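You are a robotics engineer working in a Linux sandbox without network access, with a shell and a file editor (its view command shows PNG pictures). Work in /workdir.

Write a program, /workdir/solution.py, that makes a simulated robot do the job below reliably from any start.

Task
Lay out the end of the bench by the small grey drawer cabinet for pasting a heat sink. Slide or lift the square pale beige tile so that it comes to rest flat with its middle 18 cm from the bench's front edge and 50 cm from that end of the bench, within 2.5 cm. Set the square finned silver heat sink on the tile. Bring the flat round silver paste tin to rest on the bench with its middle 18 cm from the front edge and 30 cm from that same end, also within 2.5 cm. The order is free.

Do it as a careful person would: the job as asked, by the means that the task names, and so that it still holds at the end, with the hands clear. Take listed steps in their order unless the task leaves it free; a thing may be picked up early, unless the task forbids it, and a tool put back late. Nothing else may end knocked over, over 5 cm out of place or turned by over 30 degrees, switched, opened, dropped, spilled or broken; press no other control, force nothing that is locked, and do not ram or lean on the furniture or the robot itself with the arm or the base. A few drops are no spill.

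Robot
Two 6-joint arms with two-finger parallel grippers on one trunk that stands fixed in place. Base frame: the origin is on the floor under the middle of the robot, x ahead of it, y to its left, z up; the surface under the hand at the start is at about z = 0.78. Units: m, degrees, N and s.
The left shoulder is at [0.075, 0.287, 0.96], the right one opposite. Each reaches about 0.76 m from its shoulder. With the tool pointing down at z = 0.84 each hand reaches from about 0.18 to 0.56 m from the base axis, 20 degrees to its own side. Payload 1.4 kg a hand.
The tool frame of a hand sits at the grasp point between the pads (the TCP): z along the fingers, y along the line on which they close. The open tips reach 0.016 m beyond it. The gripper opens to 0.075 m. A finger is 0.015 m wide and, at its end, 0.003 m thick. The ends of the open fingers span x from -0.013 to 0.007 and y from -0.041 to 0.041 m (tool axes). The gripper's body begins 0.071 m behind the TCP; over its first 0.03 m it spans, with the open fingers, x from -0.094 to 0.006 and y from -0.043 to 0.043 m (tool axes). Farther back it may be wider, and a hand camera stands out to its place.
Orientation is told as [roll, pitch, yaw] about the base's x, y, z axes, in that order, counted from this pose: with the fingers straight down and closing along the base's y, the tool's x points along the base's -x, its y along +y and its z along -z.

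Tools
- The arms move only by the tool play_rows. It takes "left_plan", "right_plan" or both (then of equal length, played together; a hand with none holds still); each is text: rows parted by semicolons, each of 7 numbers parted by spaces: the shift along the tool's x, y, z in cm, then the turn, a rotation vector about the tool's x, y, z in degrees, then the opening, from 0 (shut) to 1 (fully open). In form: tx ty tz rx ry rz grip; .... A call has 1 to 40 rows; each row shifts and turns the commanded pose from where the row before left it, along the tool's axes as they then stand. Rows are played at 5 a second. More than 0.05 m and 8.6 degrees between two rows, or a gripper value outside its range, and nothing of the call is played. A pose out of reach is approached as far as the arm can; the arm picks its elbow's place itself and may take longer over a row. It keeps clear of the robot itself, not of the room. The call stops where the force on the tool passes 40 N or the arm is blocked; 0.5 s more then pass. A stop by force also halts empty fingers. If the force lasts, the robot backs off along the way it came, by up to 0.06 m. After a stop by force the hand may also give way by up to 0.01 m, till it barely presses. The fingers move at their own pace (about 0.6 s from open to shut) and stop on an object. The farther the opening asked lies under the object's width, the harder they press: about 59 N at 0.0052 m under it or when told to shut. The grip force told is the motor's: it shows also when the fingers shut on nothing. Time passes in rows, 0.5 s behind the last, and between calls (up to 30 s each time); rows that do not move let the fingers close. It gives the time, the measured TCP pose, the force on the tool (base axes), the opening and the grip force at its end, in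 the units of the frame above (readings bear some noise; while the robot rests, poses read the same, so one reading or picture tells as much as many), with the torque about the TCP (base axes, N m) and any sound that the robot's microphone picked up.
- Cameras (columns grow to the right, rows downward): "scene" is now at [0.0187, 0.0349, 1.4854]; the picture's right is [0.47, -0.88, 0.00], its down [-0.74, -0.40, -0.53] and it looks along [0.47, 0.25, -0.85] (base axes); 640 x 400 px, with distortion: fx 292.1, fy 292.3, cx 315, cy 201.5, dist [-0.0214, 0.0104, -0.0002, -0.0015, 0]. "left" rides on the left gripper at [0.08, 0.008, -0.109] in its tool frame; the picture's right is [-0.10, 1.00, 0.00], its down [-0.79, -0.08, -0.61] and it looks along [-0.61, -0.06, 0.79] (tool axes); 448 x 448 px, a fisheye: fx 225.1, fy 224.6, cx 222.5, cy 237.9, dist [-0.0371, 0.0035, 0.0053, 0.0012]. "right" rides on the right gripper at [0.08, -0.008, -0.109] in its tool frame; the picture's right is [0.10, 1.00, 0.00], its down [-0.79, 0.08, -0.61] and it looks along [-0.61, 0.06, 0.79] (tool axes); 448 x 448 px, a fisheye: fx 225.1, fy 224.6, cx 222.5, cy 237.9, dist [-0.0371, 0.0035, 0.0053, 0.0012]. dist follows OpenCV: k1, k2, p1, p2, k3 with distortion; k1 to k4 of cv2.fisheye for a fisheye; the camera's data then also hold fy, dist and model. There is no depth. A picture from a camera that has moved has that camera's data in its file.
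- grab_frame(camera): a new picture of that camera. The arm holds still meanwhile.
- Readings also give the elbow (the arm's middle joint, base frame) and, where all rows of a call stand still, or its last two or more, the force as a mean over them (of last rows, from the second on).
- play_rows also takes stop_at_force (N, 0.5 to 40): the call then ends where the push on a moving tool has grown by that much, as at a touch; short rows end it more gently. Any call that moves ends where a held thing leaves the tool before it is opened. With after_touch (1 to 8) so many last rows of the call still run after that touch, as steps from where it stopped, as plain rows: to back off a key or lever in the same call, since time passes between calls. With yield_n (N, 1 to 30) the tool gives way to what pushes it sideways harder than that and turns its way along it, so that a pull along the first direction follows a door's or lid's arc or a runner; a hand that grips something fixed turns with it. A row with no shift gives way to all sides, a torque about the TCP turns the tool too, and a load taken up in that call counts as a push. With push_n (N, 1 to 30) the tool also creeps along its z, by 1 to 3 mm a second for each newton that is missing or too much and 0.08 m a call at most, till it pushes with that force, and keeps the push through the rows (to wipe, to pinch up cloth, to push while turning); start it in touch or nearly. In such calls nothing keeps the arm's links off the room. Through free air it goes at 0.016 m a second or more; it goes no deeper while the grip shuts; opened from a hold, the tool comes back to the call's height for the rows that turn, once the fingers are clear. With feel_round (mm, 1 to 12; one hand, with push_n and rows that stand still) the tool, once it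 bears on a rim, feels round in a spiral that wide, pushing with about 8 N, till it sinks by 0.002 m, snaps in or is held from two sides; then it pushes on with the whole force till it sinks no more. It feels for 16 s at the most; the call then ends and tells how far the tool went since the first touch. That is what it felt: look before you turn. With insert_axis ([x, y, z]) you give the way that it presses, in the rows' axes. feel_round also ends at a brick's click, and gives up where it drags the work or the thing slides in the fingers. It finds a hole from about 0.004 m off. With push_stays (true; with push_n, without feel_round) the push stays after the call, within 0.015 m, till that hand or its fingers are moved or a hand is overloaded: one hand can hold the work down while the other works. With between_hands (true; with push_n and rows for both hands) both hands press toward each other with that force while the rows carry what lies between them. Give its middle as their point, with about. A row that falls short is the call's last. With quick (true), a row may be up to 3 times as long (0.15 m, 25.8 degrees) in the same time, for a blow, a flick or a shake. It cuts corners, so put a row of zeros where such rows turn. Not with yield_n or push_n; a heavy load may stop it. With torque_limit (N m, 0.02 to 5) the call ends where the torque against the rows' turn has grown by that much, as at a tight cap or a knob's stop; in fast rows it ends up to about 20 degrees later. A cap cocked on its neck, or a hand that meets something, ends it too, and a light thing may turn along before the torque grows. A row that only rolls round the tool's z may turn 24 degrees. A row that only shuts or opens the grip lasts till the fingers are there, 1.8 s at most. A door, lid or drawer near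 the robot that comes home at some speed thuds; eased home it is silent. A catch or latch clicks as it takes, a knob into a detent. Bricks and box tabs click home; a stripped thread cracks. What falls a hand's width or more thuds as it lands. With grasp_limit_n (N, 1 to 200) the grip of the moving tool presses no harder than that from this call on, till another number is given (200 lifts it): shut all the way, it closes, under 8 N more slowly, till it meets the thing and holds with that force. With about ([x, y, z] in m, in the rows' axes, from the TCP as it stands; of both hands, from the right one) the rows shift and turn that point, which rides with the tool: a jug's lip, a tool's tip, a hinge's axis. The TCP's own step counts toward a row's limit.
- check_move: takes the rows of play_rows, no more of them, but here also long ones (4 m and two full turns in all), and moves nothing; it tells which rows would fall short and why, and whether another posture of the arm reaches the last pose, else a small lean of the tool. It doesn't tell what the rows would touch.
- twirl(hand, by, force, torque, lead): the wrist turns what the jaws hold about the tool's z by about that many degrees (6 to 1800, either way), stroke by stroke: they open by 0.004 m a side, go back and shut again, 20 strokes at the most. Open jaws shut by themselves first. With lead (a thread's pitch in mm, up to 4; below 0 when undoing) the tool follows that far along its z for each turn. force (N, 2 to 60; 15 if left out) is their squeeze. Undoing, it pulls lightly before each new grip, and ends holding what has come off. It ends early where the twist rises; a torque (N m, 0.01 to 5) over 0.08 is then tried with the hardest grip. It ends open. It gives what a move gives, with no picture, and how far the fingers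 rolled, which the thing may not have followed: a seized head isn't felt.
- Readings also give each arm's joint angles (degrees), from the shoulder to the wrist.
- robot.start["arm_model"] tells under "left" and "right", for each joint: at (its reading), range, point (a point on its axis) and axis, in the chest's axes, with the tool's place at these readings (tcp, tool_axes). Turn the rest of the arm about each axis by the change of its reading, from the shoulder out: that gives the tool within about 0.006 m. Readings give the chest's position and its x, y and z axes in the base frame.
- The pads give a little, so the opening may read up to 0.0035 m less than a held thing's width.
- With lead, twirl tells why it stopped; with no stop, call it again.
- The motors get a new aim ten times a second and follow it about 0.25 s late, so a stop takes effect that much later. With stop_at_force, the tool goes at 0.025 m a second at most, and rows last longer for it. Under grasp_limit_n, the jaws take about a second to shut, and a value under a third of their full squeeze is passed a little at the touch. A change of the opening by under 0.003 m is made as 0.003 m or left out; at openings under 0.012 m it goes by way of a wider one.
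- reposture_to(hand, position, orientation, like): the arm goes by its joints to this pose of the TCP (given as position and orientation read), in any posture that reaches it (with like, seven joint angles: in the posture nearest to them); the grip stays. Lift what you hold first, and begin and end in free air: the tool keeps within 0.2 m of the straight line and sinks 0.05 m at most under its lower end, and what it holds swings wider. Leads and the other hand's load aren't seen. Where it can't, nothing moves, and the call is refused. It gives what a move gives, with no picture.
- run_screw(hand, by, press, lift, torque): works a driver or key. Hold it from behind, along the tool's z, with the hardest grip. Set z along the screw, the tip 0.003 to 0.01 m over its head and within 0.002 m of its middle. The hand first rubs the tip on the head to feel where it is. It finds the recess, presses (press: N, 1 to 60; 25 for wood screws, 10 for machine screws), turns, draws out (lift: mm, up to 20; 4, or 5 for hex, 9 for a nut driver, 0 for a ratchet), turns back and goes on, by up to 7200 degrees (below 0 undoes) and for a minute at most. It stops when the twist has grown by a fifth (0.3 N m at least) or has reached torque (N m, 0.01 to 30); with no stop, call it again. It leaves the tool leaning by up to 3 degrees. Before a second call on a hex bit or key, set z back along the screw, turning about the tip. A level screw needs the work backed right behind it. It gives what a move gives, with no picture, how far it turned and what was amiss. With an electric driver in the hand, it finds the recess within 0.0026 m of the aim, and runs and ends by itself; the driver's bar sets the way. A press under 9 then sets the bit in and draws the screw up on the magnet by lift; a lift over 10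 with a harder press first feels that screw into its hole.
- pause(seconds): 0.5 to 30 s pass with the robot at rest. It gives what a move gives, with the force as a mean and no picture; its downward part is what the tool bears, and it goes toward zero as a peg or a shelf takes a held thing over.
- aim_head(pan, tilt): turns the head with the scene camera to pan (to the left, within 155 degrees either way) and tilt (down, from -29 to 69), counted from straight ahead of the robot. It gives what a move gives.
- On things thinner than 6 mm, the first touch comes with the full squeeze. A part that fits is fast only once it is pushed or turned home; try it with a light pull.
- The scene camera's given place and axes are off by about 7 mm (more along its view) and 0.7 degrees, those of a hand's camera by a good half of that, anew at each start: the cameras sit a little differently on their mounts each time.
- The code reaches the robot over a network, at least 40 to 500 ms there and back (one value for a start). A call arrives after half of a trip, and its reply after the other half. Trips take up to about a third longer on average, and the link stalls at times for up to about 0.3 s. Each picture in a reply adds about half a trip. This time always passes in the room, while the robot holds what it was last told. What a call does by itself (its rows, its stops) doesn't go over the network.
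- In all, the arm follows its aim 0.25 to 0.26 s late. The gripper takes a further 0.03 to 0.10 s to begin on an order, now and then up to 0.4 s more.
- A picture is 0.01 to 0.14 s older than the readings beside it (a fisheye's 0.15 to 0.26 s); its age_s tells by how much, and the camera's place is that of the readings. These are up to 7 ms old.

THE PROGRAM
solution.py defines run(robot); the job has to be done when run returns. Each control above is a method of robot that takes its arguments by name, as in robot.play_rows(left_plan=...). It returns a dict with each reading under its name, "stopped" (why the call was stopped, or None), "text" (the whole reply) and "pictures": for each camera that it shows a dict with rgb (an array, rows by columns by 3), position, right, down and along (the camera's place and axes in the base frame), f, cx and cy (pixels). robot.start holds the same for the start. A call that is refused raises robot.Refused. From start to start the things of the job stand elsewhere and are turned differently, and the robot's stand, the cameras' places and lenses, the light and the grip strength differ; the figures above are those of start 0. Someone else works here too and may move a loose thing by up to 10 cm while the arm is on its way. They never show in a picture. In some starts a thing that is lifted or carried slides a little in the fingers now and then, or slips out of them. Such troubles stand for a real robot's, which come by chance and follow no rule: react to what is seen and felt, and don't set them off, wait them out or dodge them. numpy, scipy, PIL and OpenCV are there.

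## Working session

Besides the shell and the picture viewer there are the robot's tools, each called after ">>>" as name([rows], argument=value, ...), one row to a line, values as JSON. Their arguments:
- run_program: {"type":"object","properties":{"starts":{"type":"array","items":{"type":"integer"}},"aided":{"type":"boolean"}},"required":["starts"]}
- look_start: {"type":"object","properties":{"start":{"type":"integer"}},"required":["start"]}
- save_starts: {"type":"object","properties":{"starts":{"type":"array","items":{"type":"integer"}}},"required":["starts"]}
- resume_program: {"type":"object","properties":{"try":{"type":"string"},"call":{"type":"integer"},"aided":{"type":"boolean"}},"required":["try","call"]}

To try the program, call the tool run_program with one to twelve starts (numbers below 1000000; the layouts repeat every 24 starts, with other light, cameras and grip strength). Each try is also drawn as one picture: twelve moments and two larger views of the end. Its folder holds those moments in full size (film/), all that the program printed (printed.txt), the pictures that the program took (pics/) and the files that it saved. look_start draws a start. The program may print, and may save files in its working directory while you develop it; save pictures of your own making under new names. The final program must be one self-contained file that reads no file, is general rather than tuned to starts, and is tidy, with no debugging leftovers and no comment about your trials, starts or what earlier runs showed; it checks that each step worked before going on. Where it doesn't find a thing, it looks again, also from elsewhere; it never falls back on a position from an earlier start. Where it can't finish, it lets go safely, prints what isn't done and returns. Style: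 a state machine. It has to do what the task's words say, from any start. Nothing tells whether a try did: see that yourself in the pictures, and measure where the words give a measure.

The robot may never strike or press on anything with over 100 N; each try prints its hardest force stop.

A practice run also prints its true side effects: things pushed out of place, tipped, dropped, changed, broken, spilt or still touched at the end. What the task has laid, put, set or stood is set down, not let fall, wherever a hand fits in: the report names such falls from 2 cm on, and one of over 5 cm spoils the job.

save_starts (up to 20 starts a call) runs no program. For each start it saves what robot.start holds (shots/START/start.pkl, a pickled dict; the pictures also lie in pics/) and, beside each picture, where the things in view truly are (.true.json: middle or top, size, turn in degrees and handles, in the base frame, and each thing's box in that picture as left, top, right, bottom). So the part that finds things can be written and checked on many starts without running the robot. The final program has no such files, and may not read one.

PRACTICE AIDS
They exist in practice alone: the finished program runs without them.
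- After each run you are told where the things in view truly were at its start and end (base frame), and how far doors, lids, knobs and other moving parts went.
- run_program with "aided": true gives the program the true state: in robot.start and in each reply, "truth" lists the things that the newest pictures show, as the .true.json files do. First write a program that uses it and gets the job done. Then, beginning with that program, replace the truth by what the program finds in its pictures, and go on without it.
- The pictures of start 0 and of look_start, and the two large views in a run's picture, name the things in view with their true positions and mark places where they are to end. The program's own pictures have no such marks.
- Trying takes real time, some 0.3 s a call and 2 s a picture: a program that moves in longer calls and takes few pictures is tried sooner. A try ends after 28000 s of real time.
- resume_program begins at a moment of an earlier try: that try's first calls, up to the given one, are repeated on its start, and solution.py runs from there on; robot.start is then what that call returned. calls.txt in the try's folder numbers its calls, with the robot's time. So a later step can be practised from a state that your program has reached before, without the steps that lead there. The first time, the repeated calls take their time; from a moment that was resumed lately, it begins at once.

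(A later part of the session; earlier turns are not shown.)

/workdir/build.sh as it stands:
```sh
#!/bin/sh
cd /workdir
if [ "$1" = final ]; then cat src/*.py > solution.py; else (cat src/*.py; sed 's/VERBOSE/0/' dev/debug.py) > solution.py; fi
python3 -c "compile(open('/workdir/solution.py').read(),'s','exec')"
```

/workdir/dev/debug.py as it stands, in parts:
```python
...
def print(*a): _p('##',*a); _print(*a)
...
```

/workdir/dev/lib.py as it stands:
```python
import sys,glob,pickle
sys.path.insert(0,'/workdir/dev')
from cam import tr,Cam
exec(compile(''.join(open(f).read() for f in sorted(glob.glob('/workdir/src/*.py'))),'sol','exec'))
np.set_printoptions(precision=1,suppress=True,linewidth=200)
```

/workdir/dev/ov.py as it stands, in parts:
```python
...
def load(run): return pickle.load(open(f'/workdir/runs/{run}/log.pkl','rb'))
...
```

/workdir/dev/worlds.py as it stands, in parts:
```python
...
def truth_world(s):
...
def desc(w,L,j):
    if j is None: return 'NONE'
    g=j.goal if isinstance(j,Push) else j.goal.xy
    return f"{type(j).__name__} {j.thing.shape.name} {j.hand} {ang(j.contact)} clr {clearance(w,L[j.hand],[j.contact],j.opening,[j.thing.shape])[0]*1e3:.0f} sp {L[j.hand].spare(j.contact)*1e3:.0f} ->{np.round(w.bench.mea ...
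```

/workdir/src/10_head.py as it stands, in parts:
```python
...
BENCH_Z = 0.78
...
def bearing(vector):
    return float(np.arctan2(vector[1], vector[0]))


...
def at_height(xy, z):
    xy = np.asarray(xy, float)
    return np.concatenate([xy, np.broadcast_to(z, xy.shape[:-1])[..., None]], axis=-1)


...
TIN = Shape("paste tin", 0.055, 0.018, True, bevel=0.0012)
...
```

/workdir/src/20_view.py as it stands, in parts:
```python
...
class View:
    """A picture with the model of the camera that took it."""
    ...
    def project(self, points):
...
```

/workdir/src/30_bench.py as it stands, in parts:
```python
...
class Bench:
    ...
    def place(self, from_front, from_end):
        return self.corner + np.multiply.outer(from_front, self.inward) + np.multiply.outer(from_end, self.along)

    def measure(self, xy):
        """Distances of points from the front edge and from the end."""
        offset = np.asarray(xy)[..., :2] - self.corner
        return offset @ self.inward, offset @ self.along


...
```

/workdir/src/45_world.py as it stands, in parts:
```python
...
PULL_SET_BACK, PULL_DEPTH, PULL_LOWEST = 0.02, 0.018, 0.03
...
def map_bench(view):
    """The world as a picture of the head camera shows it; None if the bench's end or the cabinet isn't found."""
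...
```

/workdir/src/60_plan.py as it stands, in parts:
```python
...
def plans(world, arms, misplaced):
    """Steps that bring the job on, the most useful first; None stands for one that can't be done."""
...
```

>>> run_program(starts=[48,49,50,51,52,53,54,55,56,57,58,59])

```text
start 48: the program ran to its end; ended at 168 s after 95 calls; force stops 0; side effects: none; picture: runs/024_start48/film.png
truly, at the start (base frame, m): ceramic tile middle [0.49, -0.008, 0.784], turned -57.0 degrees; repair bench middle [0.934, -1.06, 0.39], turned 180.0 degrees; spare heat sink middle [0.527, 0.193, 0.791], turned 118.0 degrees; thermal paste tin middle [0.622, 0.111, 0.789], turned 130.0 degrees; second left small parts cabinet drawer middle [0.655, 0.22, 0.955], slid to 0.0 (shut 0.0, open 0.125); top left small parts cabinet drawer middle [0.655, 0.22, 1.028], slid to 0.0 (shut 0.0, open 0.125); bottom left small parts cabinet drawer middle [0.655, 0.22, 0.809], slid to 0.0 (shut 0.0, open 0.125); job card middle [0.625, -0.11, 0.78], turned -99.0 degrees
truly, at the end (base frame, m): ceramic tile middle [0.469, -0.188, 0.784], turned -55.0 degrees; repair bench middle [0.934, -1.06, 0.39], turned 180.0 degrees; spare heat sink middle [0.468, -0.188, 0.799], turned 36.0 degrees; thermal paste tin middle [0.638, 0.116, 0.789], turned 123.0 degrees
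truly, parts that move: second left small parts cabinet drawer slides from 0 (shut) to 125 (open) mm: 0 at the start, 0 to 0 on the way, 0 at the end; top left small parts cabinet drawer slides from 0 (shut) to 125 (open) mm: 0 at the start, 0 to 0 on the way, 0 at the end; bottom left small parts cabinet drawer slides from 0 (shut) to 125 (open) mm: 0 at the start, 0 to 0 on the way, 0 at the end; third left small parts cabinet drawer slides from 0 (shut) to 125 (open) mm: 0 at the start, 0 to 0 on the way, 0 at the end; third second small parts cabinet drawer slides from 0 (shut) to 125 (open) mm: 0 at the start, 0 to 0 on the way, 0 at the end; bottom second small parts cabinet drawer slides from 0 (shut) to 125 (open) mm: 0 at the start, 0 to 0 on the way, 0 at the end; second second small parts cabinet drawer slides from 0 (shut) to 125 (open) mm: 0 at the start, 0 to 0 on the way, 0 at the end; top second small parts cabinet drawer slides from 0 (shut) to 125 (open) mm: 0 at the start, 0 to 0 on the way, 0 at the end
Trouble in approach: the heat sink seems to have been moved
Trouble in grasp: stopped in row 3 (left hand): the held thing left the tool; the commanded pose is now the measured one
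Not done: the paste tin is 20.1 cm from its place

start 49: the program ran to its end; ended at 139 s after 83 calls; force stops 0; side effects: none; picture: runs/024_start49/film.png
truly, at the start (base frame, m): ceramic tile middle [0.342, -0.006, 0.784], turned 139.0 degrees; repair bench middle [0.884, -1.06, 0.39], turned 180.0 degrees; spare heat sink middle [0.415, 0.141, 0.791], turned 122.0 degrees; thermal paste tin middle [0.475, 0.046, 0.789], turned -55.0 degrees; second left small parts cabinet drawer middle [0.605, 0.22, 0.955], slid to 0.0 (shut 0.0, open 0.125); top left small parts cabinet drawer middle [0.605, 0.22, 1.028], slid to 0.0 (shut 0.0, open 0.125); third left small parts cabinet drawer middle [0.605, 0.22, 0.882], slid to 0.0 (shut 0.0, open 0.125); job card middle [0.575, -0.11, 0.78], turned -99.0 degrees; grey block battery middle [0.555, -0.288, 0.803], turned -172.0 degrees; bottom left small parts cabinet drawer middle [0.605, 0.22, 0.809], slid to 0.0 (shut 0.0, open 0.125); button board middle [0.63, -0.22, 0.786], turned -163.0 degrees; second second small parts cabinet drawer middle [0.702, 0.22, 0.955], slid to 0.0 (shut 0.0, open 0.125); purple block battery middle [0.618, -0.338, 0.803], turned 142.0 degrees; top second small parts cabinet drawer middle [0.702, 0.22, 1.028], slid to 0.0 (shut 0.0, open 0.125); third second small parts cabinet drawer middle [0.702, 0.22, 0.882], slid to 0.0 (shut 0.0, open 0.125); green block battery middle [0.655, -0.295, 0.803], turned -155.0 degrees
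truly, at the end (base frame, m): ceramic tile middle [0.415, -0.192, 0.784], turned 148.0 degrees; repair bench middle [0.884, -1.06, 0.39], turned 180.0 degrees; spare heat sink middle [0.413, -0.197, 0.799], turned 146.0 degrees; thermal paste tin middle [0.418, 0.012, 0.789], turned -55.0 degrees; top left small parts cabinet drawer middle [0.605, 0.22, 1.028], slid to 0.0 (shut 0.0, open 0.125); grey block battery middle [0.555, -0.288, 0.803], turned -172.0 degrees; second left small parts cabinet drawer middle [0.605, 0.22, 0.955], slid to 0.0 (shut 0.0, open 0.125); third left small parts cabinet drawer middle [0.605, 0.22, 0.882], slid to 0.0 (shut 0.0, open 0.125)
truly, parts that move: second left small parts cabinet drawer slides from 0 (shut) to 125 (open) mm: 0 at the start, 0 to 0 on the way, 0 at the end; top left small parts cabinet drawer slides from 0 (shut) to 125 (open) mm: 0 at the start, 0 to 0 on the way, 0 at the end; third left small parts cabinet drawer slides from 0 (shut) to 125 (open) mm: 0 at the start, 0 to 0 on the way, 0 at the end; bottom left small parts cabinet drawer slides from 0 (shut) to 125 (open) mm: 0 at the start, 0 to 0 on the way, 0 at the end; second second small parts cabinet drawer slides from 0 (shut) to 125 (open) mm: 0 at the start, 0 to 0 on the way, 0 at the end; top second small parts cabinet drawer slides from 0 (shut) to 125 (open) mm: 0 at the start, 0 to 0 on the way, 0 at the end; third second small parts cabinet drawer slides from 0 (shut) to 125 (open) mm: 0 at the start, 0 to 0 on the way, 0 at the end; bottom second small parts cabinet drawer slides from 0 (shut) to 125 (open) mm: 0 at the start, 0 to 0 on the way, 0 at the end

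start 50: the program ran to its end; ended at 134 s after 91 calls; force stops 0; side effects: none; picture: runs/024_start50/film.png
truly, at the start (base frame, m): ceramic tile middle [0.405, 0.049, 0.784], turned -117.0 degrees; repair bench middle [0.934, -1.01, 0.39], turned 180.0 degrees; spare heat sink middle [0.54, 0.194, 0.791], turned -116.0 degrees; thermal paste tin middle [0.575, 0.101, 0.789], turned -106.0 degrees; top left small parts cabinet drawer middle [0.655, 0.27, 1.028], slid to 0.0 (shut 0.0, open 0.125); second left small parts cabinet drawer middle [0.655, 0.27, 0.955], slid to 0.0 (shut 0.0, open 0.125); third left small parts cabinet drawer middle [0.655, 0.27, 0.882], slid to 0.0 (shut 0.0, open 0.125); job card middle [0.625, -0.06, 0.78], turned -99.0 degrees; grey block battery middle [0.605, -0.238, 0.803], turned -172.0 degrees; bottom left small parts cabinet drawer middle [0.655, 0.27, 0.809], slid to 0.0 (shut 0.0, open 0.125)
truly, at the end (base frame, m): ceramic tile middle [0.465, -0.141, 0.784], turned -118.0 degrees; repair bench middle [0.934, -1.01, 0.39], turned 180.0 degrees; spare heat sink middle [0.465, -0.143, 0.799], turned -117.0 degrees; thermal paste tin middle [0.468, 0.053, 0.789], turned -106.0 degrees
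truly, parts that move: top left small parts cabinet drawer slides from 0 (shut) to 125 (open) mm: 0 at the start, 0 to 0 on the way, 0 at the end; second left small parts cabinet drawer slides from 0 (shut) to 125 (open) mm: 0 at the start, 0 to 0 on the way, 0 at the end; third left small parts cabinet drawer slides from 0 (shut) to 125 (open) mm: 0 at the start, 0 to 0 on the way, 0 at the end; bottom left small parts cabinet drawer slides from 0 (shut) to 125 (open) mm: 0 at the start, 0 to 0 on the way, 0 at the end; third second small parts cabinet drawer slides from 0 (shut) to 125 (open) mm: 0 at the start, 0 to 0 on the way, 0 at the end; bottom second small parts cabinet drawer slides from 0 (shut) to 125 (open) mm: 0 at the start, 0 to 0 on the way, 0 at the end; second second small parts cabinet drawer slides from 0 (shut) to 125 (open) mm: 0 at the start, 0 to 0 on the way, 0 at the end; cooling fan rotor turns from 0 (shut) to 360 (open) degrees: -0 at the start, -0 to -0 on the way, -0 at the end

start 51: the program ran to its end; ended at 187 s after 110 calls; force stops 0; side effects: none; picture: runs/024_start51/film.png
truly, at the start (base frame, m): ceramic tile middle [0.333, 0.068, 0.784], turned 138.0 degrees; repair bench middle [0.884, -1.01, 0.39], turned 180.0 degrees; spare heat sink middle [0.439, 0.304, 0.791], turned -25.0 degrees; thermal paste tin middle [0.454, 0.177, 0.789], turned -54.0 degrees; second left small parts cabinet drawer middle [0.605, 0.27, 0.955], slid to 0.0 (shut 0.0, open 0.125); top left small parts cabinet drawer middle [0.605, 0.27, 1.028], slid to 0.0 (shut 0.0, open 0.125); third left small parts cabinet drawer middle [0.605, 0.27, 0.882], slid to 0.0 (shut 0.0, open 0.125); bottom left small parts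 cabinet drawer middle [0.605, 0.27, 0.809], slid to 0.0 (shut 0.0, open 0.125); job card middle [0.575, -0.06, 0.78], turned -99.0 degrees; second second small parts cabinet drawer middle [0.702, 0.27, 0.955], slid to 0.0 (shut 0.0, open 0.125); top second small parts cabinet drawer middle [0.702, 0.27, 1.028], slid to 0.0 (shut 0.0, open 0.125); third second small parts cabinet drawer middle [0.702, 0.27, 0.882], slid to 0.0 (shut 0.0, open 0.125); grey block battery middle [0.555, -0.238, 0.803], turned -172.0 degrees; bottom second small parts cabinet drawer middle [0.702, 0.27, 0.809], slid to 0.0 (shut 0.0, open 0.125); button board middle [0.63, -0.17, 0.786], turned -163.0 degrees
truly, at the end (base frame, m): ceramic tile middle [0.419, -0.138, 0.784], turned 147.0 degrees; repair bench middle [0.884, -1.01, 0.39], turned 180.0 degrees; spare heat sink middle [0.42, -0.14, 0.799], turned -120.0 degrees; thermal paste tin middle [0.418, 0.062, 0.789], turned -54.0 degrees; top left small parts cabinet drawer middle [0.605, 0.27, 1.028], slid to 0.0 (shut 0.0, open 0.125); second left small parts cabinet drawer middle [0.605, 0.27, 0.955], slid to 0.0 (shut 0.0, open 0.125); third left small parts cabinet drawer middle [0.605, 0.27, 0.882], slid to 0.0 (shut 0.0, open 0.125); grey block battery middle [0.555, -0.238, 0.803], turned -172.0 degrees; spare capacitor middle [0.61, 0.231, 0.872], turned 171.0 degrees
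truly, parts that move: second left small parts cabinet drawer slides from 0 (shut) to 125 (open) mm: 0 at the start, 0 to 0 on the way, 0 at the end; top left small parts cabinet drawer slides from 0 (shut) to 125 (open) mm: 0 at the start, 0 to 0 on the way, 0 at the end; third left small parts cabinet drawer slides from 0 (shut) to 125 (open) mm: 0 at the start, 0 to 0 on the way, 0 at the end; bottom left small parts cabinet drawer slides from 0 (shut) to 125 (open) mm: 0 at the start, 0 to 0 on the way, 0 at the end; second second small parts cabinet drawer slides from 0 (shut) to 125 (open) mm: 0 at the start, 0 to 0 on the way, 0 at the end; top second small parts cabinet drawer slides from 0 (shut) to 125 (open) mm: 0 at the start, 0 to 0 on the way, 0 at the end; third second small parts cabinet drawer slides from 0 (shut) to 125 (open) mm: 0 at the start, 0 to 0 on the way, 0 at the end; bottom second small parts cabinet drawer slides from 0 (shut) to 125 (open) mm: 0 at the start, 0 to 0 on the way, 0 at the end
Trouble in approach: this way is out of reach

start 52: the program ran to its end; ended at 143 s after 92 calls; force stops 0; side effects: none; picture: runs/024_start52/film.png
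truly, at the start (base frame, m): ceramic tile middle [0.477, -0.046, 0.784], turned 53.0 degrees; repair bench middle [0.934, -1.01, 0.39], turned 180.0 degrees; spare heat sink middle [0.556, 0.277, 0.791], turned 91.0 degrees; thermal paste tin middle [0.518, 0.13, 0.789], turned -142.0 degrees; job card middle [0.625, -0.06, 0.78], turned -99.0 degrees; top left small parts cabinet drawer middle [0.655, 0.27, 1.028], slid to 0.0 (shut 0.0, open 0.125); second left small parts cabinet drawer middle [0.655, 0.27, 0.955], slid to 0.0 (shut 0.0, open 0.125); third left small parts cabinet drawer middle [0.655, 0.27, 0.882], slid to 0.0 (shut 0.0, open 0.125); bottom left small parts cabinet drawer middle [0.655, 0.27, 0.809], slid to 0.0 (shut 0.0, open 0.125); button board middle [0.68, -0.17, 0.786], turned -163.0 degrees
truly, at the end (base frame, m): ceramic tile middle [0.477, -0.158, 0.784], turned 56.0 degrees; repair bench middle [0.934, -1.01, 0.39], turned 180.0 degrees; spare heat sink middle [0.481, -0.165, 0.799], turned 54.0 degrees; thermal paste tin middle [0.478, 0.049, 0.789], turned -142.0 degrees
truly, parts that move: top left small parts cabinet drawer slides from 0 (shut) to 125 (open) mm: 0 at the start, 0 to 0 on the way, 0 at the end; second left small parts cabinet drawer slides from 0 (shut) to 125 (open) mm: 0 at the start, 0 to 0 on the way, 0 at the end; third left small parts cabinet drawer slides from 0 (shut) to 125 (open) mm: 0 at the start, 0 to 0 on the way, 0 at the end; bottom left small parts cabinet drawer slides from 0 (shut) to 125 (open) mm: 0 at the start, 0 to 0 on the way, 0 at the end; bottom second small parts cabinet drawer slides from 0 (shut) to 125 (open) mm: 0 at the start, 0 to 0 on the way, 0 at the end; third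 second small parts cabinet drawer slides from 0 (shut) to 125 (open) mm: 0 at the start, 0 to 0 on the way, 0 at the end; cooling fan rotor turns from 0 (shut) to 360 (open) degrees: -0 at the start, -0 to -0 on the way, -0 at the end; second second small parts cabinet drawer slides from 0 (shut) to 125 (open) mm: 0 at the start, 0 to 0 on the way, 0 at the end
Trouble in approach: the tile seems to have been moved

start 53: the program ran to its end; ended at 142 s after 91 calls; force stops 0; side effects: none; picture: runs/024_start53/film.png
truly, at the start (base frame, m): ceramic tile middle [0.346, 0.067, 0.784], turned 26.0 degrees; repair bench middle [0.884, -1.01, 0.39], turned 180.0 degrees; spare heat sink middle [0.493, 0.281, 0.791], turned -70.0 degrees; thermal paste tin middle [0.475, 0.166, 0.789], turned 19.0 degrees; job card middle [0.575, -0.06, 0.78], turned -99.0 degrees; grey block battery middle [0.555, -0.238, 0.803], turned -172.0 degrees; top left small parts cabinet drawer middle [0.605, 0.27, 1.028], slid to 0.0 (shut 0.0, open 0.125); second left small parts cabinet drawer middle [0.605, 0.27, 0.955], slid to 0.0 (shut 0.0, open 0.125); spare capacitor middle [0.61, 0.231, 0.872], turned 171.0 degrees; third left small parts cabinet drawer middle [0.605, 0.27, 0.882], slid to 0.0 (shut 0.0, open 0.125); button board middle [0.63, -0.17, 0.786], turned -163.0 degrees; bottom left small parts cabinet drawer middle [0.605, 0.27, 0.809], slid to 0.0 (shut 0.0, open 0.125); purple block battery middle [0.618, -0.288, 0.803], turned 142.0 degrees; green block battery middle [0.655, -0.245, 0.803], turned -155.0 degrees; ink pad middle [0.69, -0.07, 0.785], turned -167.0 degrees; top second small parts cabinet drawer middle [0.702, 0.27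, 1.028], slid to 0.0 (shut 0.0, open 0.125)
truly, at the end (base frame, m): ceramic tile middle [0.417, -0.15, 0.784], turned 20.0 degrees; repair bench middle [0.884, -1.01, 0.39], turned 180.0 degrees; spare heat sink middle [0.419, -0.155, 0.799], turned -160.0 degrees; thermal paste tin middle [0.421, 0.054, 0.789], turned 19.0 degrees; top left small parts cabinet drawer middle [0.605, 0.27, 1.028], slid to 0.0 (shut 0.0, open 0.125); second left small parts cabinet drawer middle [0.605, 0.27, 0.955], slid to 0.0 (shut 0.0, open 0.125); third left small parts cabinet drawer middle [0.605, 0.27, 0.882], slid to 0.0 (shut 0.0, open 0.125); grey block battery middle [0.555, -0.238, 0.803], turned -172.0 degrees; spare capacitor middle [0.61, 0.231, 0.872], turned 171.0 degrees
truly, parts that move: top left small parts cabinet drawer slides from 0 (shut) to 125 (open) mm: 0 at the start, 0 to 0 on the way, 0 at the end; second left small parts cabinet drawer slides from 0 (shut) to 125 (open) mm: 0 at the start, 0 to 0 on the way, 0 at the end; third left small parts cabinet drawer slides from 0 (shut) to 125 (open) mm: 0 at the start, 0 to 0 on the way, 0 at the end; bottom left small parts cabinet drawer slides from 0 (shut) to 125 (open) mm: 0 at the start, 0 to 0 on the way, 0 at the end; top second small parts cabinet drawer slides from 0 (shut) to 125 (open) mm: 0 at the start, 0 to 0 on the way, 0 at the end; third second small parts cabinet drawer slides from 0 (shut) to 125 (open) mm: 0 at the start, 0 to 0 on the way, 0 at the end; bottom second small parts cabinet drawer slides from 0 (shut) to 125 (open) mm: 0 at the start, 0 to 0 on the way, 0 at the end; second second small parts cabinet drawer slides from 0 (shut) to 125 (open) mm: 0 at the start,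 0 to 0 on the way, 0 at the end

start 54: the program ran to its end; ended at 213 s after 133 calls; force stops 0; side effects: none; picture: runs/024_start54/film.png
truly, at the start (base frame, m): ceramic tile middle [0.291, -0.044, 0.784], turned -76.0 degrees; repair bench middle [0.884, -1.06, 0.39], turned 180.0 degrees; spare heat sink middle [0.501, 0.207, 0.791], turned -98.0 degrees; thermal paste tin middle [0.542, 0.03, 0.789], turned 9.0 degrees; grey block battery middle [0.555, -0.288, 0.803], turned -172.0 degrees; job card middle [0.575, -0.11, 0.78], turned -99.0 degrees; second left small parts cabinet drawer middle [0.605, 0.22, 0.955], slid to 0.0 (shut 0.0, open 0.125); top left small parts cabinet drawer middle [0.605, 0.22, 1.028], slid to 0.0 (shut 0.0, open 0.125); spare capacitor middle [0.61, 0.181, 0.872], turned 171.0 degrees; third left small parts cabinet drawer middle [0.605, 0.22, 0.882], slid to 0.0 (shut 0.0, open 0.125); button board middle [0.63, -0.22, 0.786], turned -163.0 degrees; purple block battery middle [0.618, -0.338, 0.803], turned 142.0 degrees; bottom left small parts cabinet drawer middle [0.605, 0.22, 0.809], slid to 0.0 (shut 0.0, open 0.125); green block battery middle [0.655, -0.295, 0.803], turned -155.0 degrees; ink pad middle [0.69, -0.12, 0.785], turned -167.0 degrees; paste spreader middle [0.6, -0.42, 0.784], turned 156.0 degrees
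truly, at the end (base frame, m): ceramic tile middle [0.419, -0.193, 0.784], turned -81.0 degrees; repair bench middle [0.884, -1.06, 0.39], turned 180.0 degrees; spare heat sink middle [0.42, -0.194, 0.799], turned -170.0 degrees; thermal paste tin middle [0.417, 0.01, 0.789], turned 10.0 degrees; top left small parts cabinet drawer middle [0.605, 0.22, 1.028], slid to 0.0 (shut 0.0, open 0.125); second left small parts cabinet drawer middle [0.605, 0.22, 0.955], slid to 0.0 (shut 0.0, open 0.125); grey block battery middle [0.555, -0.288, 0.803], turned -172.0 degrees; third left small parts cabinet drawer middle [0.605, 0.22, 0.882], slid to 0.0 (shut 0.0, open 0.125)
truly, parts that move: second left small parts cabinet drawer slides from 0 (shut) to 125 (open) mm: 0 at the start, 0 to 0 on the way, 0 at the end; top left small parts cabinet drawer slides from 0 (shut) to 125 (open) mm: 0 at the start, 0 to 0 on the way, 0 at the end; third left small parts cabinet drawer slides from 0 (shut) to 125 (open) mm: 0 at the start, 0 to 0 on the way, 0 at the end; bottom left small parts cabinet drawer slides from 0 (shut) to 125 (open) mm: 0 at the start, 0 to 0 on the way, 0 at the end; third second small parts cabinet drawer slides from 0 (shut) to 125 (open) mm: 0 at the start, 0 to 0 on the way, 0 at the end; bottom second small parts cabinet drawer slides from 0 (shut) to 125 (open) mm: 0 at the start, 0 to 0 on the way, 0 at the end; second second small parts cabinet drawer slides from 0 (shut) to 125 (open) mm: 0 at the start, 0 to 0 on the way, 0 at the end; top second small parts cabinet drawer slides from 0 (shut) to 125 (open) mm: 0 at the start, 0 to 0 on the way, 0 at the end
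Trouble in push: the tile doesn't follow the fingers
Trouble in carry: the heat sink has slid in the fingers

start 55: the program ran to its end; ended at 155 s after 90 calls; force stops 0; side effects: none; picture: runs/024_start55/film.png
truly, at the start (base frame, m): ceramic tile middle [0.407, 0.058, 0.784], turned 60.0 degrees; repair bench middle [0.884, -1.06, 0.39], turned 180.0 degrees; spare heat sink middle [0.485, 0.196, 0.791], turned -25.0 degrees; thermal paste tin middle [0.532, 0.043, 0.789], turned 78.0 degrees; second left small parts cabinet drawer middle [0.605, 0.22, 0.955], slid to 0.0 (shut 0.0, open 0.125); top left small parts cabinet drawer middle [0.605, 0.22, 1.028], slid to 0.0 (shut 0.0, open 0.125); third left small parts cabinet drawer middle [0.605, 0.22, 0.882], slid to 0.0 (shut 0.0, open 0.125); bottom left small parts cabinet drawer middle [0.605, 0.22, 0.809], slid to 0.0 (shut 0.0, open 0.125); second second small parts cabinet drawer middle [0.702, 0.22, 0.955], slid to 0.0 (shut 0.0, open 0.125); top second small parts cabinet drawer middle [0.702, 0.22, 1.028], slid to 0.0 (shut 0.0, open 0.125); third second small parts cabinet drawer middle [0.702, 0.22, 0.882], slid to 0.0 (shut 0.0, open 0.125); grey block battery middle [0.555, -0.288, 0.803], turned -172.0 degrees; job card middle [0.575, -0.11, 0.78], turned -99.0 degrees; bottom second small parts cabinet drawer middle [0.702, 0.22, 0.809], slid to 0.0 (shut 0.0, open 0.125); button board middle [0.63, -0.22, 0.786], turned -163.0 degrees; purple block battery middle [0.618, -0.338, 0.803], turned 142.0 degrees
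truly, at the end (base frame, m): ceramic tile middle [0.42, -0.189, 0.784], turned 51.0 degrees; repair bench middle [0.884, -1.06, 0.39], turned 180.0 degrees; spare heat sink middle [0.421, -0.19, 0.799], turned -43.0 degrees; thermal paste tin middle [0.415, 0.011, 0.789], turned 79.0 degrees; grey block battery middle [0.555, -0.288, 0.803], turned -172.0 degrees; top left small parts cabinet drawer middle [0.605, 0.22, 1.028], slid to 0.0 (shut 0.0, open 0.125); second left small parts cabinet drawer middle [0.605, 0.22, 0.955], slid to 0.0 (shut 0.0, open 0.125); third left small parts cabinet drawer middle [0.605, 0.22, 0.882], slid to 0.0 (shut 0.0, open 0.125)
truly, parts that move: second left small parts cabinet drawer slides from 0 (shut) to 125 (open) mm: 0 at the start, 0 to 0 on the way, 0 at the end; top left small parts cabinet drawer slides from 0 (shut) to 125 (open) mm: 0 at the start, 0 to 0 on the way, 0 at the end; third left small parts cabinet drawer slides from 0 (shut) to 125 (open) mm: 0 at the start, 0 to 0 on the way, 0 at the end; bottom left small parts cabinet drawer slides from 0 (shut) to 125 (open) mm: 0 at the start, 0 to 0 on the way, 0 at the end; second second small parts cabinet drawer slides from 0 (shut) to 125 (open) mm: 0 at the start, 0 to 0 on the way, 0 at the end; top second small parts cabinet drawer slides from 0 (shut) to 125 (open) mm: 0 at the start, 0 to 0 on the way, 0 at the end; third second small parts cabinet drawer slides from 0 (shut) to 125 (open) mm: 0 at the start, 0 to 0 on the way, 0 at the end; bottom second small parts cabinet drawer slides from 0 (shut) to 125 (open) mm: 0 at the start, 0 to 0 on the way, 0 at the end

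start 56: the program ran to its end; ended at 246 s after 163 calls; force stops 0; side effects: none; picture: runs/024_start56/film.png
truly, at the start (base frame, m): ceramic tile middle [0.413, -0.017, 0.784], turned -66.0 degrees; repair bench middle [0.984, -1.06, 0.39], turned 180.0 degrees; spare heat sink middle [0.598, 0.275, 0.791], turned -84.0 degrees; thermal paste tin middle [0.601, 0.056, 0.789], turned 154.0 degrees; grey block battery middle [0.655, -0.288, 0.803], turned -172.0 degrees; top left small parts cabinet drawer middle [0.705, 0.22, 1.028], slid to 0.0 (shut 0.0, open 0.125); job card middle [0.675, -0.11, 0.78], turned -99.0 degrees; second left small parts cabinet drawer middle [0.705, 0.22, 0.955], slid to 0.0 (shut 0.0, open 0.125); third left small parts cabinet drawer middle [0.705, 0.22, 0.882], slid to 0.0 (shut 0.0, open 0.125)
truly, at the end (base frame, m): ceramic tile middle [0.523, -0.199, 0.784], turned -72.0 degrees; repair bench middle [0.984, -1.06, 0.39], turned 180.0 degrees; spare heat sink middle [0.524, -0.199, 0.799], turned -163.0 degrees; thermal paste tin middle [0.525, 0.002, 0.789], turned 156.0 degrees
truly, parts that move: top left small parts cabinet drawer slides from 0 (shut) to 125 (open) mm: 0 at the start, 0 to 0 on the way, 0 at the end; second left small parts cabinet drawer slides from 0 (shut) to 125 (open) mm: 0 at the start, 0 to 0 on the way, 0 at the end; third left small parts cabinet drawer slides from 0 (shut) to 125 (open) mm: 0 at the start, 0 to 0 on the way, 0 at the end; bottom left small parts cabinet drawer slides from 0 (shut) to 125 (open) mm: 0 at the start, 0 to 0 on the way, 0 at the end; third second small parts cabinet drawer slides from 0 (shut) to 125 (open) mm: 0 at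 the start, 0 to 0 on the way, 0 at the end; bottom second small parts cabinet drawer slides from 0 (shut) to 125 (open) mm: 0 at the start, 0 to 0 on the way, 0 at the end; second second small parts cabinet drawer slides from 0 (shut) to 125 (open) mm: 0 at the start, 0 to 0 on the way, 0 at the end; cooling fan rotor turns from 0 (shut) to 360 (open) degrees: -0 at the start, -0 to -0 on the way, -0 at the end
Trouble in approach: the tile seems to have been moved
Trouble in carry: stopped in row 5 (left hand): the held thing left the tool; the commanded pose is now the measured one

start 57: the program ran to its end; ended at 811 s after 496 calls; force stops 3, the hardest at 40 N; side effects: none; picture: runs/024_start57/film.png
truly, at the start (base frame, m): ceramic tile middle [0.363, -0.003, 0.784], turned -24.0 degrees; repair bench middle [0.934, -1.06, 0.39], turned 180.0 degrees; spare heat sink middle [0.52, 0.247, 0.791], turned 145.0 degrees; thermal paste tin middle [0.606, 0.088, 0.789], turned -18.0 degrees; top left small parts cabinet drawer middle [0.655, 0.22, 1.028], slid to 0.0 (shut 0.0, open 0.125); third left small parts cabinet drawer middle [0.655, 0.22, 0.882], slid to 0.0 (shut 0.0, open 0.125); bottom left small parts cabinet drawer middle [0.655, 0.22, 0.809], slid to 0.0 (shut 0.0, open 0.125); job card middle [0.625, -0.11, 0.78], turned -99.0 degrees
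truly, at the end (base frame, m): ceramic tile middle [0.467, -0.186, 0.784], turned -21.0 degrees; repair bench middle [0.934, -1.06, 0.39], turned 180.0 degrees; spare heat sink middle [0.467, -0.189, 0.799], turned 53.0 degrees; thermal paste tin middle [0.606, 0.088, 0.789], turned -19.0 degrees
truly, parts that move: top left small parts cabinet drawer slides from 0 (shut) to 125 (open) mm: 0 at the start, 0 to 0 on the way, 0 at the end; third left small parts cabinet drawer slides from 0 (shut) to 125 (open) mm: 0 at the start, 0 to 0 on the way, -0 at the end; bottom left small parts cabinet drawer slides from 0 (shut) to 125 (open) mm: 0 at the start, 0 to 0 on the way, 0 at the end; second left small parts cabinet drawer slides from 0 (shut) to 125 (open) mm: 0 at the start, 0 to 0 on the way, -0 at the end; third second small parts cabinet drawer slides from 0 (shut) to 125 (open) mm: 0 at the start, 0 to 0 on the way, 0 at the end; bottom second small parts cabinet drawer slides from 0 (shut) to 125 (open) mm: 0 at the start, 0 to 0 on the way, 0 at the end; test key slides from 0 (shut) to 2 (open) mm: -0 at the start, -0 to -0 on the way, -0 at the end; second second small parts cabinet drawer slides from 0 (shut) to 125 (open) mm: 0 at the start, 0 to 0 on the way, 0 at the end
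Trouble in approach: the heat sink isn't where it was
Trouble in approach: stopped in row 6 (left hand): the force on the tool passed its limit at 40 N (the readings are from after the stop); the commanded pose is now the measured one
Trouble in approach: stopped in row 5 (left hand): the force on the tool passed its limit at 40 N (the readings are from after the stop); the commanded pose is now the measured one
Trouble in approach: the fingers met something on the way down
Trouble in approach: the fingers met something on the way down
Trouble in approach: the fingers met something on the way down
Trouble in approach: the fingers met something on the way down
Trouble in approach: the fingers met something on the way down
Trouble in approach: the fingers met something on the way down
Trouble in approach: the fingers met something on the way down
Trouble in approach: the fingers met something on the way down
Trouble in approach: the fingers met something on the way down
Trouble in approach: the fingers met something on the way down
Trouble in approach: the heat sink isn't where it was
Trouble in approach: the fingers met something on the way down
Trouble in approach: the fingers met something on the way down
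Trouble in approach: stopped in row 7 (left hand): the force on the tool passed its limit at 40 N (the readings are from after the stop); the commanded pose is now the measured one
Trouble in approach: the fingers met something on the way down
Trouble in approach: the fingers met something on the way down
Trouble in approach: the fingers met something on the way down
Not done: the paste tin is 16.4 cm from its place

start 58: the program ran to its end; ended at 224 s after 144 calls; force stops 0; side effects: none; picture: runs/024_start58/film.png
truly, at the start (base frame, m): ceramic tile middle [0.388, 0.103, 0.784], turned -33.0 degrees; repair bench middle [0.934, -1.06, 0.39], turned 180.0 degrees; spare heat sink middle [0.525, 0.216, 0.791], turned -174.0 degrees; thermal paste tin middle [0.545, 0.026, 0.789], turned -176.0 degrees; second left small parts cabinet drawer middle [0.655, 0.22, 0.955], slid to 0.0 (shut 0.0, open 0.125); top left small parts cabinet drawer middle [0.655, 0.22, 1.028], slid to 0.0 (shut 0.0, open 0.125); third left small parts cabinet drawer middle [0.655, 0.22, 0.882], slid to 0.0 (shut 0.0, open 0.125); bottom left small parts cabinet drawer middle [0.655, 0.22, 0.809], slid to 0.0 (shut 0.0, open 0.125); job card middle [0.625, -0.11, 0.78], turned -99.0 degrees; grey block battery middle [0.605, -0.288, 0.803], turned -172.0 degrees; second second small parts cabinet drawer middle [0.752, 0.22, 0.955], slid to 0.0 (shut 0.0, open 0.125); top second small parts cabinet drawer middle [0.752, 0.22, 1.028], slid to 0.0 (shut 0.0, open 0.125); third second small parts cabinet drawer middle [0.752, 0.22, 0.882], slid to 0.0 (shut 0.0, open 0.125); button board middle [0.68, -0.22, 0.786], turned -163.0 degrees; bottom second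 small parts cabinet drawer middle [0.752, 0.22, 0.809], slid to 0.0 (shut 0.0, open 0.125)
truly, at the end (base frame, m): ceramic tile middle [0.475, -0.2, 0.784], turned -31.0 degrees; repair bench middle [0.934, -1.06, 0.39], turned 180.0 degrees; spare heat sink middle [0.476, -0.2, 0.799], turned 151.0 degrees; thermal paste tin middle [0.474, 0.004, 0.789], turned -176.0 degrees
truly, parts that move: second left small parts cabinet drawer slides from 0 (shut) to 125 (open) mm: 0 at the start, 0 to 0 on the way, 0 at the end; top left small parts cabinet drawer slides from 0 (shut) to 125 (open) mm: 0 at the start, 0 to 0 on the way, 0 at the end; third left small parts cabinet drawer slides from 0 (shut) to 125 (open) mm: 0 at the start, 0 to 0 on the way, 0 at the end; bottom left small parts cabinet drawer slides from 0 (shut) to 125 (open) mm: 0 at the start, 0 to 0 on the way, 0 at the end; second second small parts cabinet drawer slides from 0 (shut) to 125 (open) mm: 0 at the start, 0 to 0 on the way, 0 at the end; top second small parts cabinet drawer slides from 0 (shut) to 125 (open) mm: 0 at the start, 0 to 0 on the way, 0 at the end; third second small parts cabinet drawer slides from 0 (shut) to 125 (open) mm: 0 at the start, 0 to 0 on the way, 0 at the end; bottom second small parts cabinet drawer slides from 0 (shut) to 125 (open) mm: 0 at the start, 0 to 0 on the way, 0 at the end
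Trouble in carry: the heat sink has slid in the fingers

start 59: the program ran to its end; ended at 192 s after 103 calls; force stops 0; side effects: none; picture: runs/024_start59/film.png
truly, at the start (base frame, m): ceramic tile middle [0.45, -0.052, 0.784], turned -52.0 degrees; repair bench middle [0.934, -1.01, 0.39], turned -180.0 degrees; spare heat sink middle [0.465, 0.319, 0.791], turned -110.0 degrees; thermal paste tin middle [0.558, 0.249, 0.789], turned 160.0 degrees; second left small parts cabinet drawer middle [0.655, 0.27, 0.955], slid to 0.0 (shut 0.0, open 0.125); top left small parts cabinet drawer middle [0.655, 0.27, 1.028], slid to 0.0 (shut 0.0, open 0.125); spare capacitor middle [0.66, 0.231, 0.872], turned 171.0 degrees; third left small parts cabinet drawer middle [0.655, 0.27, 0.882], slid to 0.0 (shut 0.0, open 0.125); bottom left small parts cabinet drawer middle [0.655, 0.27, 0.809], slid to 0.0 (shut 0.0, open 0.125); grey block battery middle [0.605, -0.238, 0.803], turned -172.0 degrees; paste spreader middle [0.65, -0.37, 0.784], turned 156.0 degrees; second second small parts cabinet drawer middle [0.752, 0.27, 0.955], slid to 0.0 (shut 0.0, open 0.125); top second small parts cabinet drawer middle [0.752, 0.27, 1.028], slid to 0.0 (shut 0.0, open 0.125); purple block battery middle [0.668, -0.288, 0.803], turned 142.0 degrees; third second small parts cabinet drawer middle [0.752, 0.27, 0.882], slid to 0.0 (shut 0.0, open 0.125)
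truly, at the end (base frame, m): ceramic tile middle [0.468, -0.137, 0.784], turned -44.0 degrees; repair bench middle [0.934, -1.01, 0.39], turned -180.0 degrees; spare heat sink middle [0.465, -0.138, 0.799], turned -134.0 degrees; thermal paste tin middle [0.465, 0.058, 0.789], turned 172.0 degrees
truly, parts that move: second left small parts cabinet drawer slides from 0 (shut) to 125 (open) mm: 0 at the start, 0 to 0 on the way, 0 at the end; top left small parts cabinet drawer slides from 0 (shut) to 125 (open) mm: 0 at the start, 0 to 0 on the way, 0 at the end; third left small parts cabinet drawer slides from 0 (shut) to 125 (open) mm: 0 at the start, 0 to 0 on the way, 0 at the end; bottom left small parts cabinet drawer slides from 0 (shut) to 125 (open) mm: 0 at the start, 0 to 0 on the way, 0 at the end; second second small parts cabinet drawer slides from 0 (shut) to 125 (open) mm: 0 at the start, 0 to 0 on the way, 0 at the end; top second small parts cabinet drawer slides from 0 (shut) to 125 (open) mm: 0 at the start, 0 to 0 on the way, 0 at the end; third second small parts cabinet drawer slides from 0 (shut) to 125 (open) mm: 0 at the start, 0 to 0 on the way, 0 at the end; bottom second small parts cabinet drawer slides from 0 (shut) to 125 (open) mm: 0 at the start, 0 to 0 on the way, 0 at the end
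Trouble in approach: the heat sink seems to have been moved
```

View /workdir/runs/024_start57/film.png

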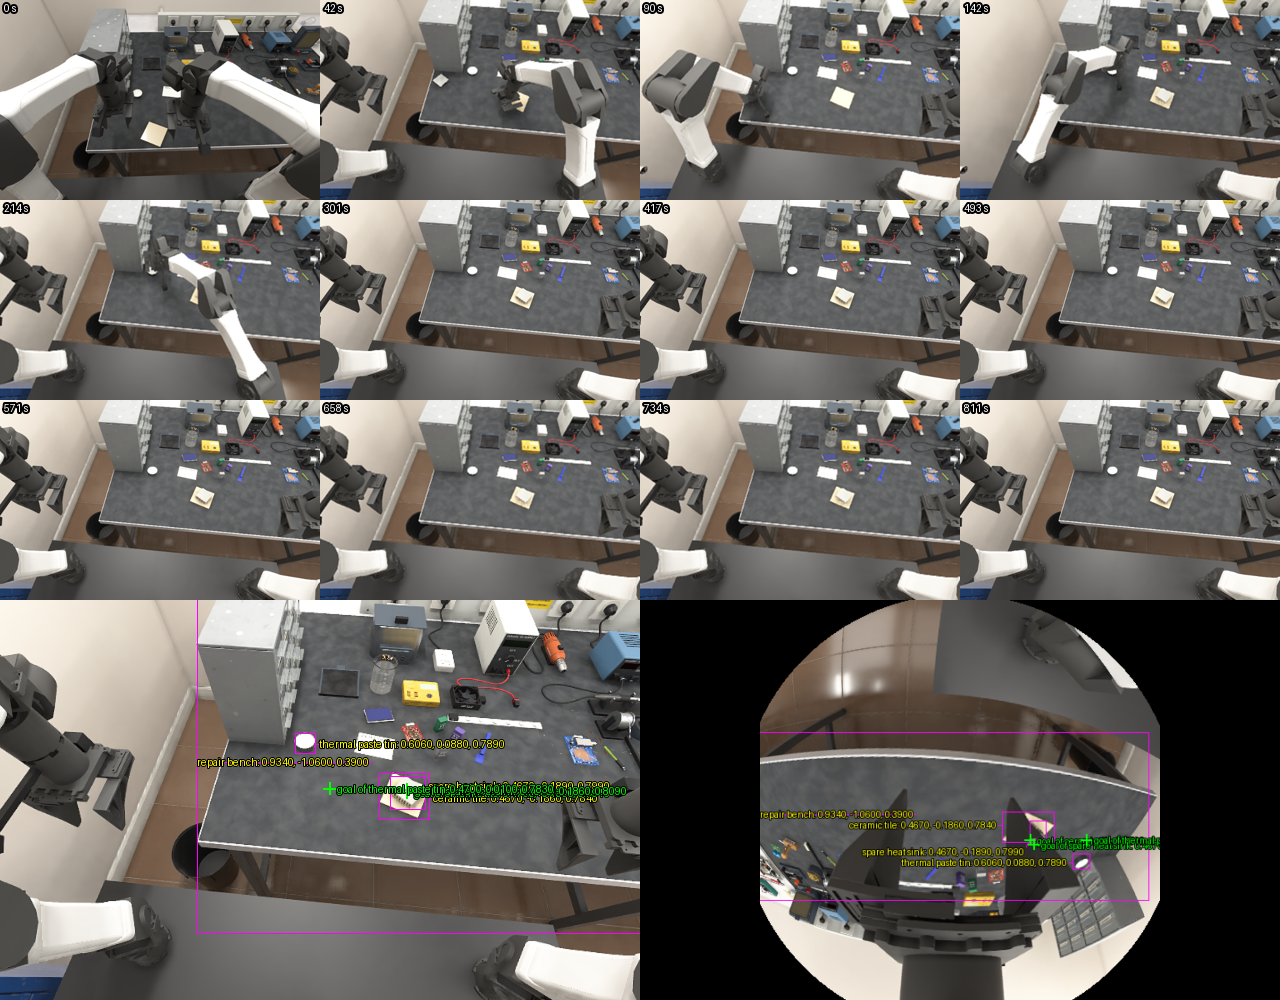

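```bash
cd /workdir/runs; ls 024_start57 024_start57/pics | head -120 | tr '\n' ' '; echo; cut -c1-150 024_start57/calls.txt | sed -n 1,6p; grep -n "grab_frame" 024_start48/calls.txt | cut -c1-80 | tr '\n' ';'
```

```text
024_start57: calls.txt film film.png pics printed.txt solution.py  024_start57/pics: 000_left.json 000_left.png 000_right.json 000_right.png 000_scene.json 000_scene.png 005_scene.json 005_scene.png 009_right.json 009_right.png 011_right.json 011_right.png 014_right.json 014_right.png 016_right.json 016_right.png 018_right.json 018_right.png 021_right.json 021_right.png 023_right.json 023_right.png 026_right.json 026_right.png 028_right.json 028_right.png 031_right.json 031_right.png 033_right.json 033_right.png 036_right.json 036_right.png 038_right.json 038_right.png 047_scene.json 047_scene.png 051_left.json 051_left.png 056_scene.json 056_scene.png 060_left.json 060_left.png 062_left.json 062_left.png 073_left.json 073_left.png 076_left.json 076_left.png 088_scene.json 088_scene.png 092_left.json 092_left.png 096_left.json 096_left.png 101_left.json 101_left.png 105_left.json 105_left.png 116_scene.json 116_scene.png 119_left.json 119_left.png 124_left.json 124_left.png 128_left.json 128_left.png 133_left.json 133_left.png 143_scene.json 143_scene.png 146_right.json 146_right.png 151_right.json 151_right.png 158_scene.json 158_scene.png 161_left.json 161_left.png 166_left.json 166_left.png 170_left.json 170_left.png 174_left.json 174_left.png 184_scene.json 184_scene.png 187_left.json 187_left.png 191_left.json 191_left.png 196_left.json 196_left.png 200_left.json 200_left.png 210_scene.json 210_scene.png 213_left.json 213_left.png 217_left.json 217_left.png 222_left.json 222_left.png 226_left.json 226_left.png 236_scene.json 236_scene.png 239_left.json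 239_left.png 243_left.json 243_left.png 247_left.json 
1 3.8 s play_rows
2 8.3 s play_rows
3 9.6 s aim_head
4 9.8 s grab_frame
5 11.6 s check_move
6 16.8 s play_rows
4:4 10.1 s grab_frame;7:7 16.5 s grab_frame;9:9 19.3 s grab_frame;11:11 21.5 s grab_frame;13:13 23.9 s grab_frame;15:15 26.3 s grab_frame;17:17 28.9 s grab_frame;19:19 31.3 s grab_frame;21:21 33.9 s grab_frame;23:23 36.4 s grab_frame;25:25 38.9 s grab_frame;27:27 41.3 s grab_frame;29:29 43.7 s grab_frame;31:31 45.6 s grab_frame;38:38 57.2 s grab_frame;41:41 64.2 s grab_frame;43:43 66.9 s grab_frame;48:48 76.2 s grab_frame;51:51 83.0 s grab_frame;53:53 86.7 s grab_frame;61:61 103.3 s grab_frame;66:66 111.0 s grab_frame;76:76 130.4 s grab_frame;79:79 140.8 s grab_frame;83:83 145.7 s grab_frame;87:87 149.3 s grab_frame;95:95 167.9 s grab_frame;
```

```bash
cd /workdir/dev; cat > pics.py <<'EOF'
from worlds import *
from PIL import Image
def pic(run,name):
    d=json.load(open(f'/workdir/runs/{run}/pics/{name}.json')); d['rgb']=np.array(Image.open(f'/workdir/runs/{run}/pics/{name}.png').convert('RGB')); return d
def names(run,cam): return sorted(f.split('/')[-1][:-4] for f in glob.glob(f'/workdir/runs/{run}/pics/*_{cam}.png'))
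def wdesc(w): return 'corner %s ang %.1f cab %s '%((w.bench.corner*1e3).round(),np.degrees(bearing(w.bench.inward)),np.round(np.array(w.bench.cabinet)*1e3))+' '.join('%s %s'%(t.shape.name[-4:],np.round(np.array(w.bench.measure(t.xy))*1e3)) for t in w.things.values())
EOF
cat > t29.py <<'EOF'
from pics import *
for run,s in (('024_start57',9),('024_start48',0)):
    _,L=truth_world(s)
    for n in names(run,'scene')[1:7]:
        v=View(pic(run,n)); w=map_bench(v); print(run,n,wdesc(w))
        if n==names(run,'scene')[4]: print('    ',desc(w,L,next(filter(None,plans(w,L,[TIN])),None)))
ims=[]
for run in ('024_start57','024_start48'):
    v=View(pic(run,names(run,'scene')[4])); w=map_bench(v); k=4
    im=cv2.resize(v.rgb.astype(np.uint8)[...,::-1],None,fx=k,fy=k,interpolation=cv2.INTER_CUBIC)
    d,wd=w.bench.cabinet
    for z in np.arange(0,.3,.02):
        for u,e in ((d,wd),(d,0.01),(d+PULL_SET_BACK,wd+PULL_DEPTH)):
            p=v.project(at_height(w.bench.place(u,e),BENCH_Z+z)); cv2.circle(im,tuple(np.round((p+.5)*k-.5).astype(int).tolist()),2,(0,0,255),-1)
    ims.append(im[0:190*k,170*k:360*k])
cv2.imwrite('/workdir/v/a.png',np.hstack(ims))
EOF
python3 t29.py
```

```text
024_start57 005_scene corner [294. 317.] ang -0.7 cab [320. 168.] sink [235.  62.]  tin [324. 223.] tile [ 75. 317.]
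024_start57 047_scene corner [294. 317.] ang -0.7 cab [320. 168.] sink [235.  62.]  tin [324. 223.] tile [180. 501.]
024_start57 056_scene corner [294. 317.] ang -0.7 cab [318. 168.] sink [145.  43.]  tin [324. 223.] tile [180. 501.]
024_start57 088_scene corner [294. 317.] ang -0.7 cab [320. 168.]  tin [324. 223.] tile [180. 501.] sink [178. 505.]
     Carry paste tin left yaw 20 tilt 48 lean 0 clr 13 sp 57 ->[0.18, 0.3] h13
024_start57 116_scene corner [294. 317.] ang -0.7 cab [320. 168.]  tin [325. 223.] tile [180. 501.] sink [178. 505.]
024_start57 143_scene corner [294. 317.] ang -0.7 cab [320. 168.]  tin [325. 223.] tile [180. 501.] sink [178. 505.]
024_start48 005_scene corner [290. 312.] ang 0.5 cab [316. 162.] sink [237. 116.]  tin [334. 197.] tile [201. 316.]
024_start48 047_scene corner [290. 312.] ang 0.5 cab [316. 162.] sink [237. 116.]  tin [334. 197.] tile [180. 496.]
024_start48 060_scene corner [290. 312.] ang 0.5 cab [314. 162.] sink [171.  70.]  tin [334. 197.] tile [180. 496.]
024_start48 096_scene corner [290. 312.] ang 0.5 cab [314. 162.]  tin [334. 198.] tile [179. 496.] sink [178. 496.]
     Carry paste tin left yaw 50 tilt 48 lean -8 clr 15 sp 23 ->[0.18, 0.3] h13
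024_start48 119_scene corner [290. 312.] ang 0.5 cab [314. 162.]  tin [349. 193.] tile [179. 496.] sink [178. 496.]
```

View /workdir/v/a.png

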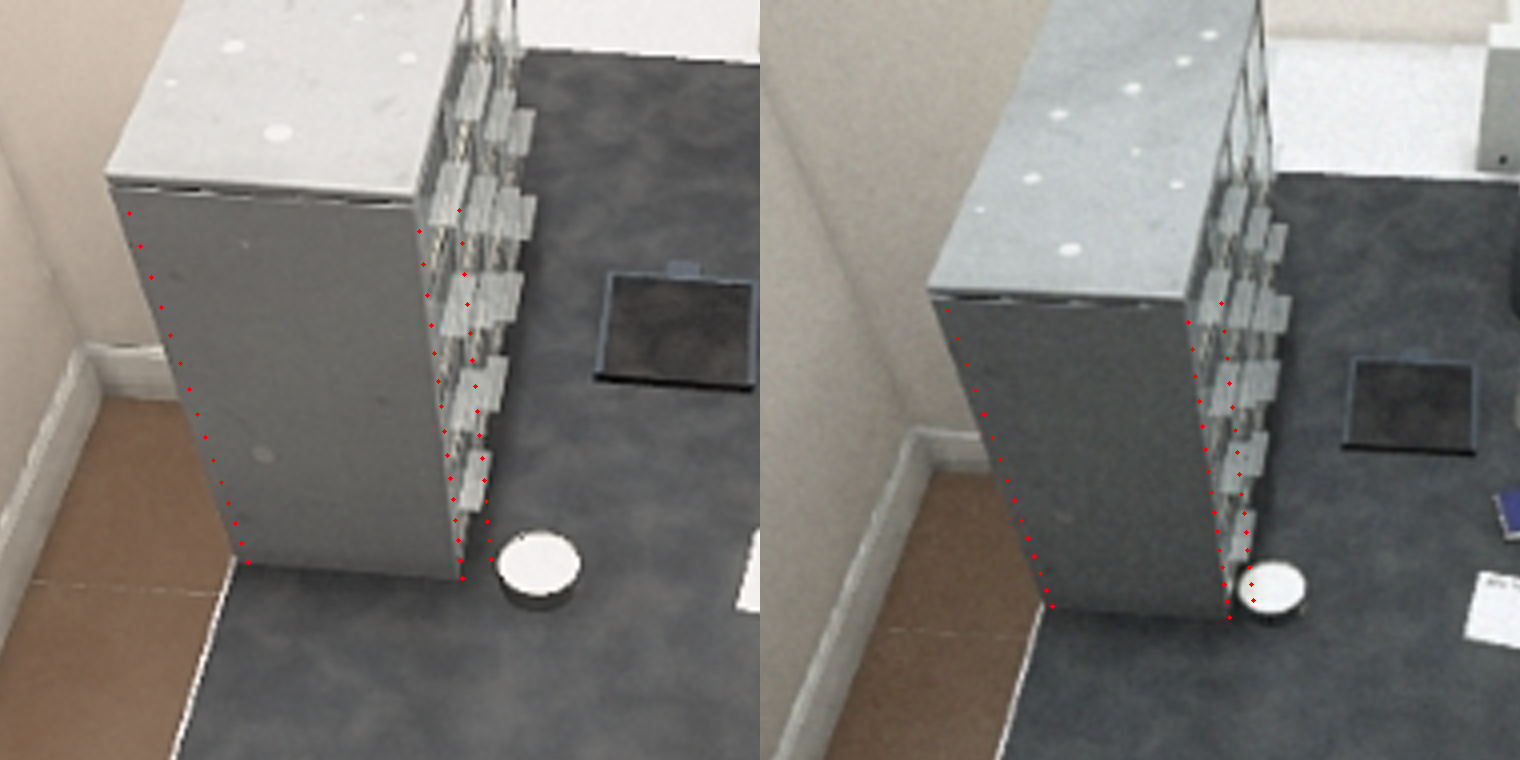

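```bash
cd /workdir/dev; python3 - <<'EOF'
from pics import *
ims=[]
for run,ns in (('024_start57',['092_left','096_left','101_left','105_left','146_right','151_right']),('024_start48',names('024_start48','left')[-3:])):
    for n in ns:
        im=pic(run,n)['rgb'][20:380,:,::-1]; im=cv2.resize((255*(im/255.)**.7).astype(np.uint8),None,fx=1.25,fy=1.25); cv2.putText(im,run[-2:]+' '+n,(4,16),0,.6,(0,255,255),1); ims.append(im)
cv2.imwrite('/workdir/v/a.png',np.vstack([np.hstack(ims[i:i+3]) for i in (0,3,6)]))
EOF
cd ..; ./build.sh; echo "MOST_TROUBLES = 5" >> solution.py
```

```text
(no output)
```

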